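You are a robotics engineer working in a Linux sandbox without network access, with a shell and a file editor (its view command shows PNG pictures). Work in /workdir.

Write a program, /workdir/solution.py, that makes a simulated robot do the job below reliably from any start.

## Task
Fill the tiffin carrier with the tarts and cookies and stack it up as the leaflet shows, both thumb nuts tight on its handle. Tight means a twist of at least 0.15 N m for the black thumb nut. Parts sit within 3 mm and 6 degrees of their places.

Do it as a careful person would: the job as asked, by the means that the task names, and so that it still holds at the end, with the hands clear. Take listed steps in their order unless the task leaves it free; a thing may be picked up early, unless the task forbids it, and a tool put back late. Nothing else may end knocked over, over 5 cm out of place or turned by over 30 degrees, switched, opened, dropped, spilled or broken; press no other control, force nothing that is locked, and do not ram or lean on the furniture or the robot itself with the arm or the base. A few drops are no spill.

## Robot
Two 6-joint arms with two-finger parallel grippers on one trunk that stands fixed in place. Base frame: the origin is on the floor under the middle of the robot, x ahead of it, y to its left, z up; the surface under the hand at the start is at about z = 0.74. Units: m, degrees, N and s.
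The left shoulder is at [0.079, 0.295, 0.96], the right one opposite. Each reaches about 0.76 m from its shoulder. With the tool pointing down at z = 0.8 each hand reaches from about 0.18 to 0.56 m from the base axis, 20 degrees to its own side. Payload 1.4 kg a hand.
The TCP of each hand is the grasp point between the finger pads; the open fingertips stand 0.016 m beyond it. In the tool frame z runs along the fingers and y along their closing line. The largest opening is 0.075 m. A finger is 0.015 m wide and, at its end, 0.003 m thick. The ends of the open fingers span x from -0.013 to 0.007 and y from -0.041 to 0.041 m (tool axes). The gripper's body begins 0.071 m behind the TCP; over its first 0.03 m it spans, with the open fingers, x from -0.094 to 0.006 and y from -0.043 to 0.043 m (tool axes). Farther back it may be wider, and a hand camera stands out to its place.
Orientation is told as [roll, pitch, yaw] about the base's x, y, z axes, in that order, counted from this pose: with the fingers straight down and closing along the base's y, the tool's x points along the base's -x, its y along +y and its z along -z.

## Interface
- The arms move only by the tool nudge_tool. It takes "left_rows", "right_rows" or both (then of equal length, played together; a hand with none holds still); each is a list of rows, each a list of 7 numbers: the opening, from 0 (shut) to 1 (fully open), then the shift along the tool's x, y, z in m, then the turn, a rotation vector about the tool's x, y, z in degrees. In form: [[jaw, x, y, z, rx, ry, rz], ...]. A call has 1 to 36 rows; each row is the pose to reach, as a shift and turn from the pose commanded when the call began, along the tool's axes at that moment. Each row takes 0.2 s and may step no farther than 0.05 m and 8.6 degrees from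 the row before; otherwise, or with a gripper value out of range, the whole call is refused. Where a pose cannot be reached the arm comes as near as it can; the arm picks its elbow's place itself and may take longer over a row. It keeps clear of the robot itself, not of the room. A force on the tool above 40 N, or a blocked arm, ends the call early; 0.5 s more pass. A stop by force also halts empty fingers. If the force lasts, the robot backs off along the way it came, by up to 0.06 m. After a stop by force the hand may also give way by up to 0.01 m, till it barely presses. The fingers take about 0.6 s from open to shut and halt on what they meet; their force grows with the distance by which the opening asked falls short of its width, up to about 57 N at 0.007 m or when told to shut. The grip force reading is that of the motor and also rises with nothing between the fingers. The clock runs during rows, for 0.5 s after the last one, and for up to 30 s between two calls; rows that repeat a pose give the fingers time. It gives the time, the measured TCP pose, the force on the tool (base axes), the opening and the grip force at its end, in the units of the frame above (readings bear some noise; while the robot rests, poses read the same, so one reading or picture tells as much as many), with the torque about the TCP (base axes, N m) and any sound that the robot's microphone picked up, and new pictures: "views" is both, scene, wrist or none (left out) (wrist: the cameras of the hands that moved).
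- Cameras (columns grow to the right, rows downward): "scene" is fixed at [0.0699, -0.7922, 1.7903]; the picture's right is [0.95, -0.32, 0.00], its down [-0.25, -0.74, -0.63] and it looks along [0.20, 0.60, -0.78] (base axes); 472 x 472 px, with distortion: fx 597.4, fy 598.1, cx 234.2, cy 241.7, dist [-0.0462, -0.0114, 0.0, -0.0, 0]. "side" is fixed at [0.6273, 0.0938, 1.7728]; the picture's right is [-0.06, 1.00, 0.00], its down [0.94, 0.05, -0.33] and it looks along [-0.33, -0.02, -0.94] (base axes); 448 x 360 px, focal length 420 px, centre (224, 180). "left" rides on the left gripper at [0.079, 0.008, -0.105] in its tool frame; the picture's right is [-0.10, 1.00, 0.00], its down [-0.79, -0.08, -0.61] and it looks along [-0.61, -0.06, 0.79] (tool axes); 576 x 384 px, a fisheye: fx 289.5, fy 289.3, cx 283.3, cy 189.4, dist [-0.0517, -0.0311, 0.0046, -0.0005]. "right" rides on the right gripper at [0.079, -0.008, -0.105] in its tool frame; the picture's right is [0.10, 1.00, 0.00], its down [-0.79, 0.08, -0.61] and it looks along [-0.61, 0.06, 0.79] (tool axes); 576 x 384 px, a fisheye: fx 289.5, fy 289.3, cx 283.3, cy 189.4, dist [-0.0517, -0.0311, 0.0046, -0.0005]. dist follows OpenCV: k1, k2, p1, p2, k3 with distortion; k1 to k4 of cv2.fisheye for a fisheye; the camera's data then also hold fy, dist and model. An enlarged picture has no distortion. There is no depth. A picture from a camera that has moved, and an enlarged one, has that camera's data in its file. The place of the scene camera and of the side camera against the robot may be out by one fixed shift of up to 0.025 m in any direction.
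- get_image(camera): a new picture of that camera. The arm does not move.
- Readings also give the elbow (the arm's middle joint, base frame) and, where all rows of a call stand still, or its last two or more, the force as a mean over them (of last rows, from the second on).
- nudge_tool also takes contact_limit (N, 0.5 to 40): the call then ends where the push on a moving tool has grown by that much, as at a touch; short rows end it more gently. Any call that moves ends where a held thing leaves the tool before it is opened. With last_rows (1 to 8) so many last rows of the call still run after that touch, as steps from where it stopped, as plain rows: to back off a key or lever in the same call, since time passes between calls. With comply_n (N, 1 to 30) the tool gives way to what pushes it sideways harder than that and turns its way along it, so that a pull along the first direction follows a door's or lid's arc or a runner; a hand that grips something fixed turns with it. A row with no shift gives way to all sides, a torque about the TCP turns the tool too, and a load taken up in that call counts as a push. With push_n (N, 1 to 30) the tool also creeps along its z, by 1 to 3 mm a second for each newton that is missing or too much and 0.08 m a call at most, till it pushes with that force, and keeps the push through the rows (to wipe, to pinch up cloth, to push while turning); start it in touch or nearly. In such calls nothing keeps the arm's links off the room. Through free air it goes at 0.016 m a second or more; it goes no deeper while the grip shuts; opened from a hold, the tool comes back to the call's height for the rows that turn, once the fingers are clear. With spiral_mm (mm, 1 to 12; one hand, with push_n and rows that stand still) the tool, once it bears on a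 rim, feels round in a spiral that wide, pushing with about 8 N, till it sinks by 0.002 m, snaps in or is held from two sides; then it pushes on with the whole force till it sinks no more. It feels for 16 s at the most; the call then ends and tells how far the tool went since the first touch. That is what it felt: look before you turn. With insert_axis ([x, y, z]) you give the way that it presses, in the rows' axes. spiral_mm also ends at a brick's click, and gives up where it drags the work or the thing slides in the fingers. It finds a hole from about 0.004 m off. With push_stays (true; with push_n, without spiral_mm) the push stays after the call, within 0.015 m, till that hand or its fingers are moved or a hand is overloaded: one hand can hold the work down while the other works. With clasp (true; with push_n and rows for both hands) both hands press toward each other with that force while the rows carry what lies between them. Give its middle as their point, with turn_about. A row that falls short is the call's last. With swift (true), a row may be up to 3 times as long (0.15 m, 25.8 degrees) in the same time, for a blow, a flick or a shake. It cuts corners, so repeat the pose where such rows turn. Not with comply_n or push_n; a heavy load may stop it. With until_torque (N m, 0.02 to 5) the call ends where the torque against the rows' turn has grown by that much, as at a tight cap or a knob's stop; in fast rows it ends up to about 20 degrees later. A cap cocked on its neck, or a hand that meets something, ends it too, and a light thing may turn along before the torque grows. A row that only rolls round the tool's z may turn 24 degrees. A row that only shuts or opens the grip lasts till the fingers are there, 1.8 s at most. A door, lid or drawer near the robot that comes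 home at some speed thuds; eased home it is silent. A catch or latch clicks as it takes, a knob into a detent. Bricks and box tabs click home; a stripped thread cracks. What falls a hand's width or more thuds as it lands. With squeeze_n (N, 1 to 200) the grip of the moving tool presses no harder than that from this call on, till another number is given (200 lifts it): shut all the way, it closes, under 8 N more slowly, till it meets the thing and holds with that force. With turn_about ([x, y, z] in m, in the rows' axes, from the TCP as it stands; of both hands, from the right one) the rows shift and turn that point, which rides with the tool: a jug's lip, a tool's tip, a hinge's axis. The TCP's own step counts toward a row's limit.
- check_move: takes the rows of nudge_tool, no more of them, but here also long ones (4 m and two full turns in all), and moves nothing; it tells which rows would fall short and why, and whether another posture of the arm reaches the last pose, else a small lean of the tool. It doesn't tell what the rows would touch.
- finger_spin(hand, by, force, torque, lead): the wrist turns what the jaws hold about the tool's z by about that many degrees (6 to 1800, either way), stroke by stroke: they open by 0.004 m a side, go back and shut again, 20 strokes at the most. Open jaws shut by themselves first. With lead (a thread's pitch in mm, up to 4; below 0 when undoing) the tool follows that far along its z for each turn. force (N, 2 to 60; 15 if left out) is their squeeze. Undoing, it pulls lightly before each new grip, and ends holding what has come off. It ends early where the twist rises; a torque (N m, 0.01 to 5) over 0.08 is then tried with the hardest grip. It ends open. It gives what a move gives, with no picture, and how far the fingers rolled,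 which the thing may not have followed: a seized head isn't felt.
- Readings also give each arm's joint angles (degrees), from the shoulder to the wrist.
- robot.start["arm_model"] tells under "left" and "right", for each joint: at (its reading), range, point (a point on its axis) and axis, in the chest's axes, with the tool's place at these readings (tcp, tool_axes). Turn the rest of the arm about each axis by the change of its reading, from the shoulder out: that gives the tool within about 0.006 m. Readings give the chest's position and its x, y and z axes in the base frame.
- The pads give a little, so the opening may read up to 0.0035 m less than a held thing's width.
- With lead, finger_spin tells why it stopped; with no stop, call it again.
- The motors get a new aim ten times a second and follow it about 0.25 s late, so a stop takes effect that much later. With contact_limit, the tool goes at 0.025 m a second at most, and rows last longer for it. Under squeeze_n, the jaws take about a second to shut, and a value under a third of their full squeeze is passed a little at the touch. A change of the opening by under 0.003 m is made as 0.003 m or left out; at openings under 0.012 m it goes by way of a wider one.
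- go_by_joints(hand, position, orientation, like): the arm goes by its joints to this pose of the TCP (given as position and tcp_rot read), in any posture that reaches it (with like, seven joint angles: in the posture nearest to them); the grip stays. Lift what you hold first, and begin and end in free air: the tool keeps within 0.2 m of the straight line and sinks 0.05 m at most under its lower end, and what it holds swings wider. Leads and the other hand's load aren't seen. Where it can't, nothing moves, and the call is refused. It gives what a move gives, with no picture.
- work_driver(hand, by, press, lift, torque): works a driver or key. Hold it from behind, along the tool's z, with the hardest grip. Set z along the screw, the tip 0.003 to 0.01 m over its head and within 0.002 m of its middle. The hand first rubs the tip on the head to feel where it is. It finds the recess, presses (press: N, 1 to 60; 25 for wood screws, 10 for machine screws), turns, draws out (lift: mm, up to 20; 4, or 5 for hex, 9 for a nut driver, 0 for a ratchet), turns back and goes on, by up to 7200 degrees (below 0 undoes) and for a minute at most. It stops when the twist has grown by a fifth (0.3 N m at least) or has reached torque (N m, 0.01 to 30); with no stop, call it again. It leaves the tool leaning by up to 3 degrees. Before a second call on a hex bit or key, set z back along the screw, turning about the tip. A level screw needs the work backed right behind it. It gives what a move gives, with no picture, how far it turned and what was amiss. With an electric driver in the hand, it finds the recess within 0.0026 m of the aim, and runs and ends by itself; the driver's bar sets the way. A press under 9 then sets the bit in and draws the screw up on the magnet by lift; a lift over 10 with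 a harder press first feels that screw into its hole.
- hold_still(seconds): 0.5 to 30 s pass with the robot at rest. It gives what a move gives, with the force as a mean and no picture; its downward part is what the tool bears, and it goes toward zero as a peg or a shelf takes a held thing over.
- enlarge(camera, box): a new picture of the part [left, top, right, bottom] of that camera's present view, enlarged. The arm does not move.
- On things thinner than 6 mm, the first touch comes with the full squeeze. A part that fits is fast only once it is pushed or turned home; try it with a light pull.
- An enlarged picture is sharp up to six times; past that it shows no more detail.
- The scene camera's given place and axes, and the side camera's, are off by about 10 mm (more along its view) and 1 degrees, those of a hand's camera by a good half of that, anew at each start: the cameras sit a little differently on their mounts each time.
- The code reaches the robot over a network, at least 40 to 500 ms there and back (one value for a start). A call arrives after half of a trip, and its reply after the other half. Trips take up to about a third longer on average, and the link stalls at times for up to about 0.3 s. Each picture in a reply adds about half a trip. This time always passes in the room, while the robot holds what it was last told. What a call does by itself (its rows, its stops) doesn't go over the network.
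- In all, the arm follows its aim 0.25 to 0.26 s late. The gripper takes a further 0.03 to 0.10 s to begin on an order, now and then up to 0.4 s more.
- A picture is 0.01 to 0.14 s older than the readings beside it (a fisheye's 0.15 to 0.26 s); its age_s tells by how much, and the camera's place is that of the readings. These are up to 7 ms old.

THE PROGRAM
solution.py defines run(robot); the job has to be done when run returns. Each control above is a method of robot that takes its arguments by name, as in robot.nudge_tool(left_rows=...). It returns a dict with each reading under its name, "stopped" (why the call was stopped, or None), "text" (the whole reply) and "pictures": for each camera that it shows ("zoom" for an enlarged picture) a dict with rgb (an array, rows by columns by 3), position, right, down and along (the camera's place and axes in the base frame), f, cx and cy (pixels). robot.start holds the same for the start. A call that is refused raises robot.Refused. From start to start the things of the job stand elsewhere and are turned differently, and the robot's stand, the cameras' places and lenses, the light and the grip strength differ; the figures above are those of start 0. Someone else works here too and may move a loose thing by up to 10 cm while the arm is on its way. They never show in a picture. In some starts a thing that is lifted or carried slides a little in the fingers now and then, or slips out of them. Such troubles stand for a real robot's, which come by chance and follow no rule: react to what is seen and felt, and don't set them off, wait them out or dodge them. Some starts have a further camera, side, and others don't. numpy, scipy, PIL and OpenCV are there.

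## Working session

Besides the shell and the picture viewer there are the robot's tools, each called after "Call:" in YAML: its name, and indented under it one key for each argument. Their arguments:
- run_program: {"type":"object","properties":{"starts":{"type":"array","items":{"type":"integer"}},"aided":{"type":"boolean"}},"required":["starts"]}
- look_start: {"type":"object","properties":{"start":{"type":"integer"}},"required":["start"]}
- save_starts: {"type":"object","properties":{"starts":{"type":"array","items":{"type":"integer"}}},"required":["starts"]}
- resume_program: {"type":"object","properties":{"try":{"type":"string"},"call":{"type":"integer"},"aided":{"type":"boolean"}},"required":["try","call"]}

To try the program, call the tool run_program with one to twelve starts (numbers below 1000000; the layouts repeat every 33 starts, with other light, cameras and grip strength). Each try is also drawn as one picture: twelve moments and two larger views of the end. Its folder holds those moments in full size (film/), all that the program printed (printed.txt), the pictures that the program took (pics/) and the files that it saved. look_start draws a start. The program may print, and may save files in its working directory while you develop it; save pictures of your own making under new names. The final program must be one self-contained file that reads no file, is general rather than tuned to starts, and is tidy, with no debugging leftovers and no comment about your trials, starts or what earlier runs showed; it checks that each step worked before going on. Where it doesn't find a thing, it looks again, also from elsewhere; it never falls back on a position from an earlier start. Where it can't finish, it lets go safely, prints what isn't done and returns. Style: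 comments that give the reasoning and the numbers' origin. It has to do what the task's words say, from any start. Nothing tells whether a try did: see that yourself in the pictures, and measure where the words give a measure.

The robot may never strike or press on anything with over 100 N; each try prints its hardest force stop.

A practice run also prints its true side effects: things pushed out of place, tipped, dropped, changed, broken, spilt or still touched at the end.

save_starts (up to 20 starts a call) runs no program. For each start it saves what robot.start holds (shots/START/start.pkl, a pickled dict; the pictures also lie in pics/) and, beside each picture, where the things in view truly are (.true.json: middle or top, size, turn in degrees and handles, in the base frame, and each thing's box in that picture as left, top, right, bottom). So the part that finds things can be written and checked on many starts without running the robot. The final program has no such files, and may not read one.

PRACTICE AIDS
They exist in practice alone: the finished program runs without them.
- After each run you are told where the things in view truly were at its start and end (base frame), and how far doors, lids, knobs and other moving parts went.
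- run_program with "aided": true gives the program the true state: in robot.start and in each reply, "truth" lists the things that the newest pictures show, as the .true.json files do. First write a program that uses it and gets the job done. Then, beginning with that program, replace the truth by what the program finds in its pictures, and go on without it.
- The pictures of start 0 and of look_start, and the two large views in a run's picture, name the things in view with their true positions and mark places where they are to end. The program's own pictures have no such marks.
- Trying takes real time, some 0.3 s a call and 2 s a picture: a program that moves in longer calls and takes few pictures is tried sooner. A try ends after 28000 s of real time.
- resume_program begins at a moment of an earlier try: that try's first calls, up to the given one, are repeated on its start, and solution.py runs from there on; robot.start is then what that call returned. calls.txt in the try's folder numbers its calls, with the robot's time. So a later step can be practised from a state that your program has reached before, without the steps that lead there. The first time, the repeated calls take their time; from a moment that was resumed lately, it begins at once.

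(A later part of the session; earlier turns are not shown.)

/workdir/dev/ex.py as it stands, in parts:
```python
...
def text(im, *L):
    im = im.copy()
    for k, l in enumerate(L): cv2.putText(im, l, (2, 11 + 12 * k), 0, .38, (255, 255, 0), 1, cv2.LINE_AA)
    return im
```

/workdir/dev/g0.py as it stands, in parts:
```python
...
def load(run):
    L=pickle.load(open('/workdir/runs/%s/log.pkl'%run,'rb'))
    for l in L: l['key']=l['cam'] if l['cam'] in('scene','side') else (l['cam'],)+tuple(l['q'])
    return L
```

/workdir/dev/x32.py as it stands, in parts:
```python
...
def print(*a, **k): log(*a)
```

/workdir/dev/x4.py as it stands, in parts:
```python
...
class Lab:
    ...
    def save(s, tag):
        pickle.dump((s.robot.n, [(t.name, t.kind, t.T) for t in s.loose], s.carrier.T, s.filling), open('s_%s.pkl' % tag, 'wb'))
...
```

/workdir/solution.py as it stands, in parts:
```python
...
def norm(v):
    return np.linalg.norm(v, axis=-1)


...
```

Call:
run_program:
  starts: [328,331,334]

```text
start 328: the program ran to its end; ended at 3623 s after 1480 calls; force stops 0; side effects: none; picture: runs/063_start328/film.png
truly, at the start (base frame, m): tiffin carrier base middle [0.5, -0.016, 0.803], turned -8.0 degrees; green tiffin tier middle [0.292, 0.375, 0.755], turned 164.0 degrees; baked pineapple tart middle [0.205, -0.133, 0.751], turned -10.0 degrees; baked pineapple tart middle [0.217, -0.285, 0.751], turned -115.0 degrees; baked pineapple tart middle [0.269, -0.047, 0.751], turned 59.0 degrees; baked pineapple tart middle [0.425, -0.283, 0.759], turned -12.0 degrees; yellow tiffin tier middle [0.3, 0.155, 0.755], turned -3.0 degrees; chocolate tart middle [0.206, -0.007, 0.751], turned -19.0 degrees; chocolate tart middle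 [0.408, -0.195, 0.759], turned -121.0 degrees; chocolate tart middle [0.36, -0.352, 0.751], turned 102.0 degrees; chocolate tart middle [0.295, -0.353, 0.751], turned -162.0 degrees; pink tiffin tier middle [0.49, 0.303, 0.755], turned 178.0 degrees; cashew cookie middle [0.458, -0.174, 0.759], turned -81.0 degrees; cashew cookie middle [0.523, -0.121, 0.751], turned -159.0 degrees; cashew cookie middle [0.328, -0.208, 0.759], turned -21.0 degrees; cashew cookie middle [0.538, -0.273, 0.751], turned 154.0 degrees
truly, at the end (base frame, m): tiffin carrier base middle [0.44, 0.015, 0.803], turned 92.0 degrees; green tiffin tier middle [0.44, 0.015, 0.763], turned 92.0 degrees; baked pineapple tart middle [0.419, -0.008, 0.763], turned -9.0 degrees; baked pineapple tart middle [0.461, 0.038, 0.763], turned -173.0 degrees; baked pineapple tart middle [0.463, -0.006, 0.763], turned 90.0 degrees; baked pineapple tart middle [0.416, 0.036, 0.763], turned -25.0 degrees; yellow tiffin tier middle [0.44, 0.015, 0.793], turned -88.0 degrees; chocolate tart middle [0.419, -0.008, 0.793], turned 24.0 degrees; chocolate tart middle [0.464, -0.006, 0.793], turned -164.0 degrees; chocolate tart middle [0.462, 0.039, 0.793], turned 166.0 degrees; chocolate tart middle [0.417, 0.036, 0.793], turned -146.0 degrees; pink tiffin tier middle [0.44, 0.015, 0.823], turned 92.0 degrees; cashew cookie middle [0.418, 0.035, 0.822], turned 69.0 degrees; cashew cookie middle [0.46, 0.037, 0.822], turned -129.0 degrees; cashew cookie middle [0.419, -0.008, 0.822], turned 39.0 degrees; cashew cookie middle [0.463, -0.005, 0.822], turned 90.0 degrees
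Setback with putting on the nuts: the nut would not go onto the rods.
The carrier is filled and stacked, and both nuts are tight.

start 331: the program ran to its end; ended at 2820 s after 1394 calls; force stops 0; side effects: none; picture: runs/063_start331/film.png
truly, at the start (base frame, m): tiffin carrier base middle [0.414, 0.1, 0.803], turned -95.0 degrees; green tiffin tier middle [0.261, 0.447, 0.755], turned 89.0 degrees; baked pineapple tart middle [0.625, -0.089, 0.751], turned 69.0 degrees; baked pineapple tart middle [0.548, 0.031, 0.751], turned 16.0 degrees; baked pineapple tart middle [0.539, -0.036, 0.751], turned -165.0 degrees; baked pineapple tart middle [0.454, -0.167, 0.759], turned 131.0 degrees; yellow tiffin tier middle [0.304, 0.275, 0.755], turned 6.0 degrees; chocolate tart middle [0.199, -0.117, 0.751], turned 159.0 degrees; chocolate tart middle [0.348, -0.245, 0.751], turned -47.0 degrees; chocolate tart middle [0.347, -0.036, 0.759], turned -97.0 degrees; chocolate tart middle [0.557, -0.178, 0.751], turned 80.0 degrees; pink tiffin tier middle [0.498, 0.415, 0.755], turned -2.0 degrees; cashew cookie middle [0.341, -0.159, 0.759], turned -115.0 degrees; cashew cookie middle [0.445, -0.017, 0.759], turned 178.0 degrees; cashew cookie middle [0.23, -0.247, 0.751], turned -28.0 degrees; cashew cookie middle [0.275, -0.132, 0.759], turned -56.0 degrees
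truly, at the end (base frame, m): tiffin carrier base middle [0.417, 0.104, 0.803], turned -92.0 degrees; green tiffin tier middle [0.417, 0.104, 0.763], turned 88.0 degrees; baked pineapple tart middle [0.439, 0.08, 0.763], turned 107.0 degrees; baked pineapple tart middle [0.439, 0.125, 0.763], turned 102.0 degrees; baked pineapple tart middle [0.397, 0.127, 0.763], turned -59.0 degrees; yellow tiffin tier middle [0.417, 0.104, 0.793], turned 88.0 degrees; chocolate tart middle [0.395, 0.127, 0.793], turned 142.0 degrees; chocolate tart middle [0.44, 0.126, 0.793], turned 11.0 degrees; chocolate tart middle [0.437, 0.082, 0.793], turned -116.0 degrees; pink tiffin tier middle [0.418, 0.104, 0.823], turned -92.0 degrees; cashew cookie middle [0.439, 0.082, 0.822], turned -104.0 degrees; cashew cookie middle [0.397, 0.127, 0.822], turned -139.0 degrees; cashew cookie middle [0.44, 0.126, 0.822], turned 108.0 degrees; cashew cookie middle [0.395, 0.083, 0.822], turned -93.0 degrees; blue tiffin lid middle [0.418, 0.104, 0.852], turned -92.0 degrees; tiffin handle middle [0.418, 0.104, 0.875], turned -92.0 degrees
Setback with the four pineapple pastries: the pineapple is not at its place.
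The carrier is filled and stacked, and both nuts are tight.

start 334: the program ran to its end; ended at 3013 s after 1382 calls; force stops 0; side effects: none; picture: runs/063_start334/film.png
truly, at the start (base frame, m): tiffin carrier base middle [0.54, 0.1, 0.803], turned -90.0 degrees; green tiffin tier middle [0.419, 0.481, 0.755], turned -8.0 degrees; baked pineapple tart middle [0.364, 0.091, 0.751], turned 52.0 degrees; baked pineapple tart middle [0.666, 0.021, 0.751], turned -104.0 degrees; baked pineapple tart middle [0.632, -0.069, 0.751], turned 170.0 degrees; baked pineapple tart middle [0.628, 0.076, 0.751], turned -133.0 degrees; yellow tiffin tier middle [0.387, 0.268, 0.755], turned -2.0 degrees; chocolate tart middle [0.295, -0.149, 0.751], turned 34.0 degrees; chocolate tart middle [0.349, -0.292, 0.751], turned -80.0 degrees; chocolate tart middle [0.386, -0.212, 0.756], turned -87.0 degrees; chocolate tart middle [0.544, -0.027, 0.759], turned -173.0 degrees; pink tiffin tier middle [0.636, 0.413, 0.755], turned 27.0 degrees; cashew cookie middle [0.326, -0.088, 0.755], turned 148.0 degrees; cashew cookie middle [0.347, 0.03, 0.751], turned 120.0 degrees; cashew cookie middle [0.638, -0.196, 0.751], turned -170.0 degrees; cashew cookie middle [0.431, -0.035, 0.759], turned -29.0 degrees
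truly, at the end (base frame, m): tiffin carrier base middle [0.468, 0.072, 0.803], turned -90.0 degrees; green tiffin tier middle [0.468, 0.073, 0.763], turned -90.0 degrees; baked pineapple tart middle [0.445, 0.096, 0.763], turned -45.0 degrees; baked pineapple tart middle [0.491, 0.095, 0.763], turned -56.0 degrees; baked pineapple tart middle [0.492, 0.051, 0.763], turned -178.0 degrees; yellow tiffin tier middle [0.468, 0.072, 0.793], turned 90.0 degrees; chocolate tart middle [0.446, 0.05, 0.793], turned 22.0 degrees; chocolate tart middle [0.49, 0.094, 0.793], turned 3.0 degrees; chocolate tart middle [0.492, 0.049, 0.792], turned 141.0 degrees; pink tiffin tier middle [0.468, 0.072, 0.823], turned -90.0 degrees; cashew cookie middle [0.446, 0.05, 0.822], turned 116.0 degrees; cashew cookie middle [0.491, 0.05, 0.822], turned 135.0 degrees; cashew cookie middle [0.49, 0.093, 0.822], turned -98.0 degrees; cashew cookie middle [0.446, 0.094, 0.822], turned 0.0 degrees; blue tiffin lid middle [0.468, 0.073, 0.852], turned -90.0 degrees; tiffin handle middle [0.468, 0.073, 0.875], turned -90.0 degrees
The carrier is filled and stacked, and both nuts are tight.
```

```bash
cd /workdir; python - <<'EOF'
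import glob,os,json,numpy as np
from PIL import Image, ImageDraw
runs={'063_start331':(.417,.104),'063_start334':(.468,.072),'062_start306':(.378,.086),'062_start312':(.505,.06),'062_start318':(.466,.044)}
S=[]
for r,c in runs.items():
    F=sorted(glob.glob('runs/'+r+'/pics/*.png'),key=lambda f:int(os.path.basename(f).split('_')[0]))
    on=[]
    for f in F:
        try:
            j=json.load(open(f[:-4]+'.json')); p,a=np.array(j['position']),np.array(j['along'])
            d=np.array([*c,.8])-p
            on.append('zoom' in f and np.linalg.norm(np.cross(d,a))<.04 and d@a>0)
        except Exception as e: on.append(False)
    L=[F[i] for i in range(len(F)-2) if on[i] and not on[i+1] and not on[i+2]]
    print(r,len(F),len(L))
    S+=[(r[-3:],f) for f in (L[:24] if r[:3]=='063' else L[-10:-2])]
n=8;w=170
W=Image.new('RGB',(n*w,-(-len(S)//n)*w))
for k,(r,f) in enumerate(S):
    im=Image.open(f).convert('RGB'); im.thumbnail((w,w)); ImageDraw.Draw(im).text((3,3),r+' '+os.path.basename(f)[:-9],fill='red'); W.paste(im,(k%n*w,k//n*w))
W.save('/tmp/a.png')
W=Image.new('RGB',(3*330,3*330))
for k,d in enumerate(sorted(glob.glob('runs/063_*'))):
    F=sorted((f for f in glob.glob(d+'/pics/*.png')),key=lambda f:int(os.path.basename(f).split('_')[0]))
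    for j,f in enumerate([F[-2],F[-1],sorted(glob.glob(d+'/film/*.png'))[-1]]):
        im=Image.open(f).convert('RGB'); im.thumbnail((330,330)); ImageDraw.Draw(im).text((3,3),d[-3:],fill='red'); W.paste(im,(j*330,k*330))
W.save('/tmp/ends.png')
EOF
cmp solution.py runs/063_start331/solution.py && cmp solution.py runs/062_start300/solution.py && echo same; grep -nE "open\(|truth|pickle|imwrite|\.save\(|print\(" solution.py; wc -l solution.py
```

```text
063_start331 533 18
063_start334 468 14
062_start306 548 13
062_start312 565 16
062_start318 514 15
same
1287:def footprint(things, grow):
1301:        scores[family][footprint(known, 3 * MM)] = 0
1307:        places = peaks(scores["disc"] * steel * ~footprint(things, 0), 50 * MM, 0.2)[:6]
1310:        free = ~footprint([*things, *known], 0)
1356:    own = footprint(things, 12 * MM)
1364:    open_table = ~footprint(things, 30 * MM) & (GROUND[..., 0] > 0.27)  # nearer, the views may show the robot's dark stand
1376:        tall = tall & ~footprint(printer, 40 * MM) | footprint(printer, 2 * MM)
1742:        free = self.bare & ~footprint([t for t in self.things(thing) if not self.in_carrier(t)], 0)
1994:        points = ground(0)[footprint([thing.at(place)], 6 * MM) & self.bare]
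2000:            self.bare = self.bare & ~footprint([thing.at(place)], 0)
2546:                print("Setback with %s: %s." % (words, trouble))
2556:                print("Setback in withdrawing: %s." % trouble)
2565:    print("Not done: %s." % ", ".join(undone) if undone else "The carrier is filled and stacked, and both nuts are tight.")
2565 solution.py
```

View /tmp/a.png

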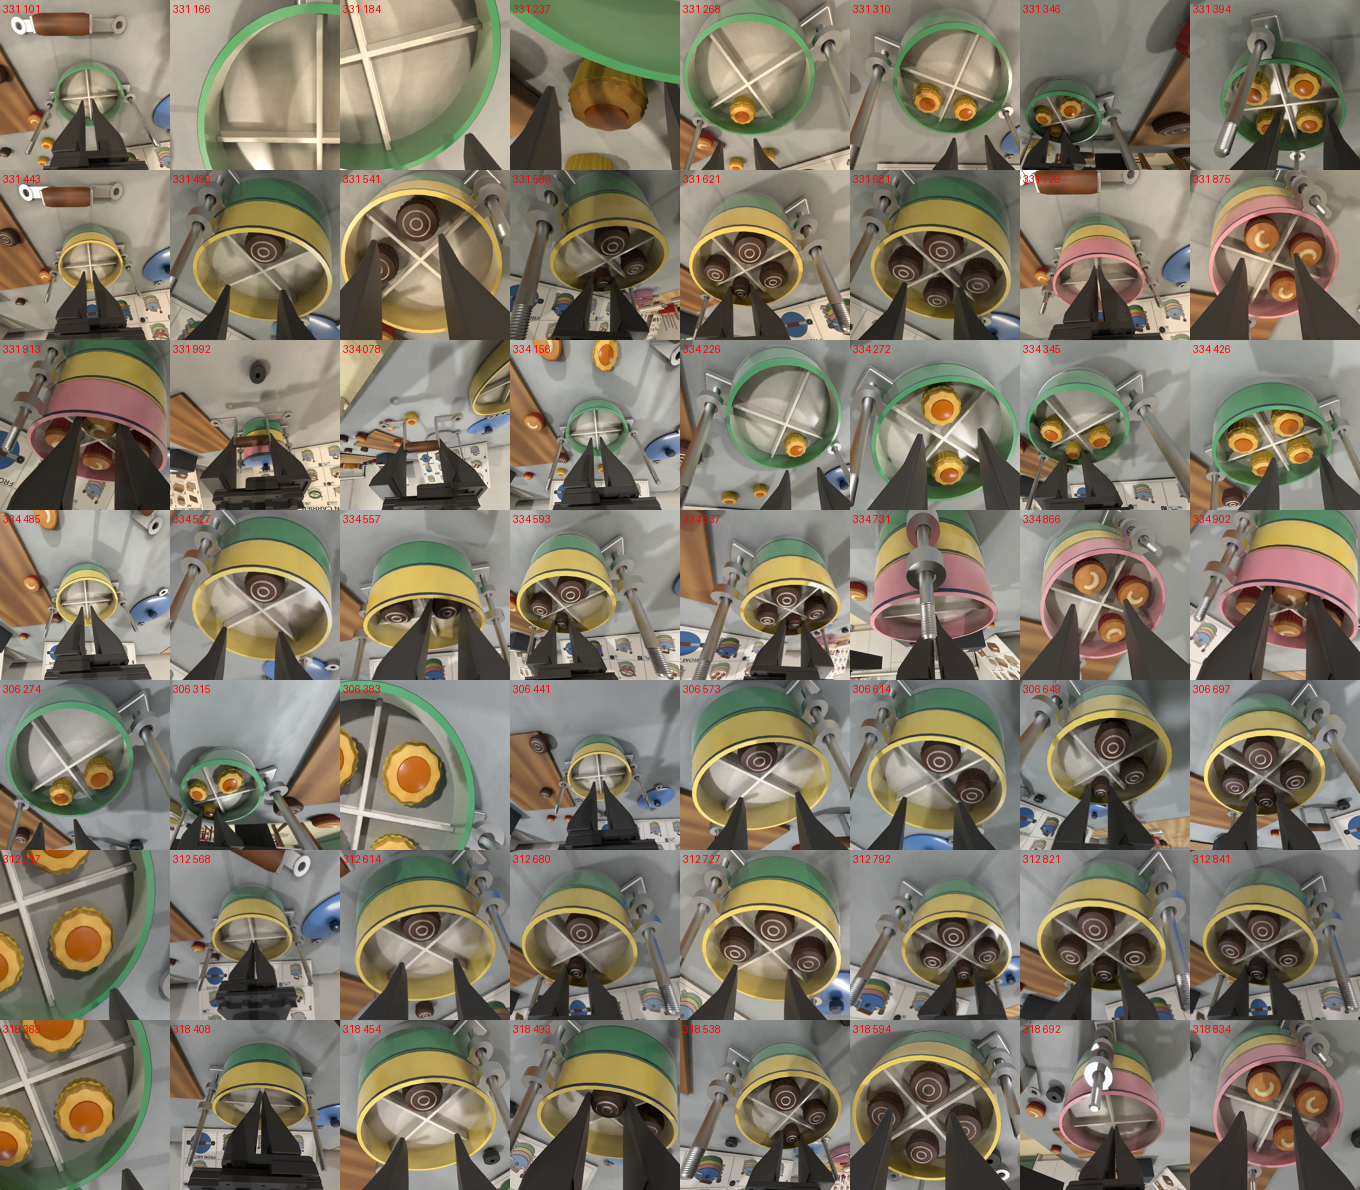

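View /tmp/ends.png

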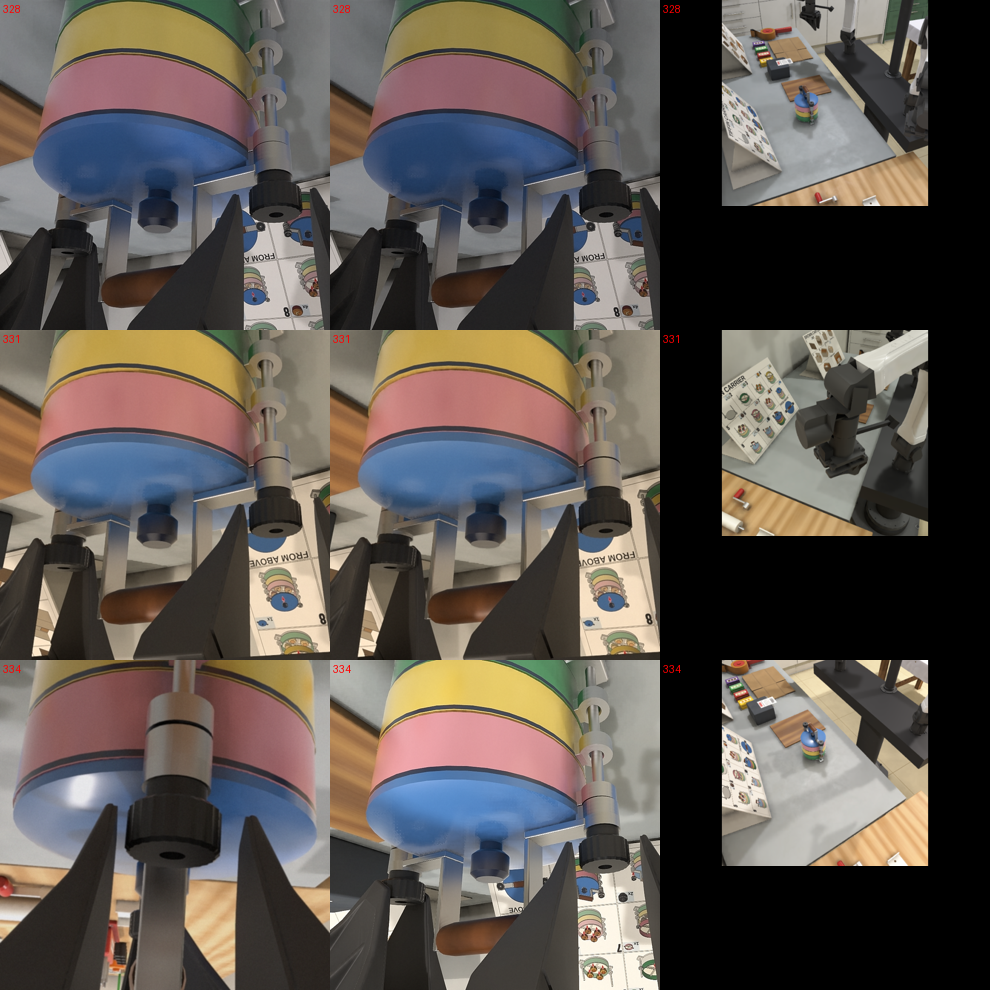

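```bash
cd /workdir && python - <<'EOF'
import glob,os,numpy as np,cv2
from PIL import Image, ImageDraw
n,w=8,170
W=Image.new('RGB',(n*w,3*w))
for row,(r,lo) in enumerate([('306',860),('312',1000),('318',834)]):
    F=sorted(glob.glob('runs/062_start%s/pics/*zoom*.png'%r),key=lambda f:int(os.path.basename(f).split('_')[0]))
    S=[]
    for f in F:
        k=int(os.path.basename(f).split('_')[0])
        if not lo<=k<=lo+220: continue
        h=cv2.cvtColor(cv2.resize(cv2.imread(f),(96,96)),cv2.COLOR_BGR2HSV); H,s=h[...,0],h[...,1]
        pink=(((H>168)|(H<4))&(s>60)).mean(); blue=((H>95)&(H<115)&(s>90)).mean(); orange=((H>7)&(H<18)&(s>130)).mean()
        if pink>.02 and blue<.06 and orange>.02: S.append(f)
    for k,f in enumerate(S[-n:]):
        im=Image.open(f).convert('RGB'); im.thumbnail((w,w)); ImageDraw.Draw(im).text((3,3),r+' '+os.path.basename(f)[:-9],fill='red'); W.paste(im,(k*w,row*w))
W.save('/tmp/a.png')
EOF
```

```text
(no output)
```

View /tmp/a.png

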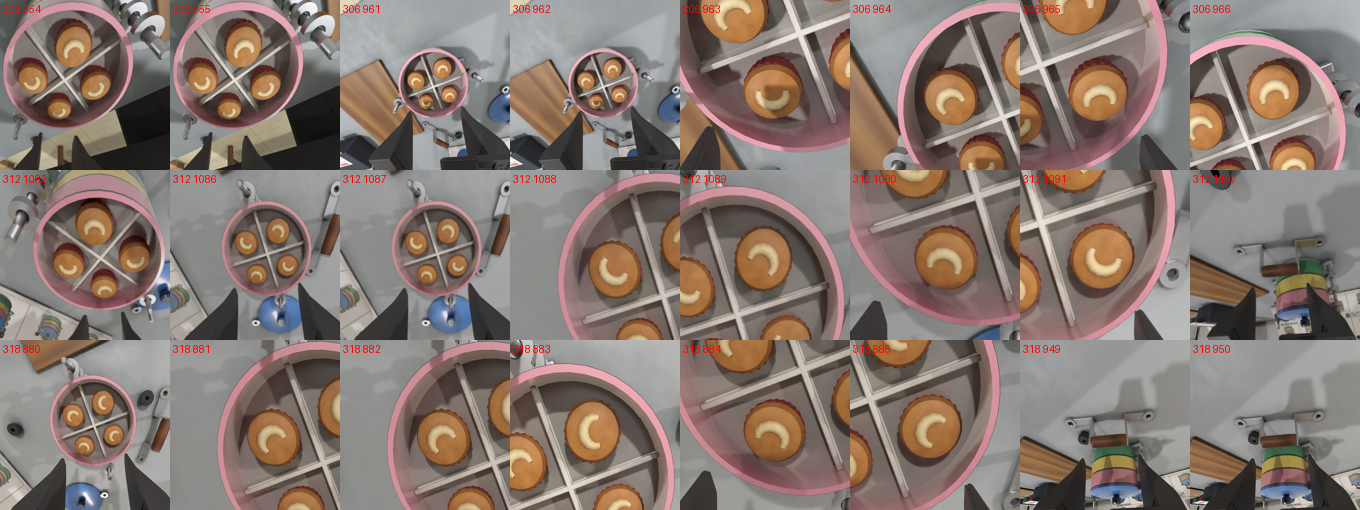

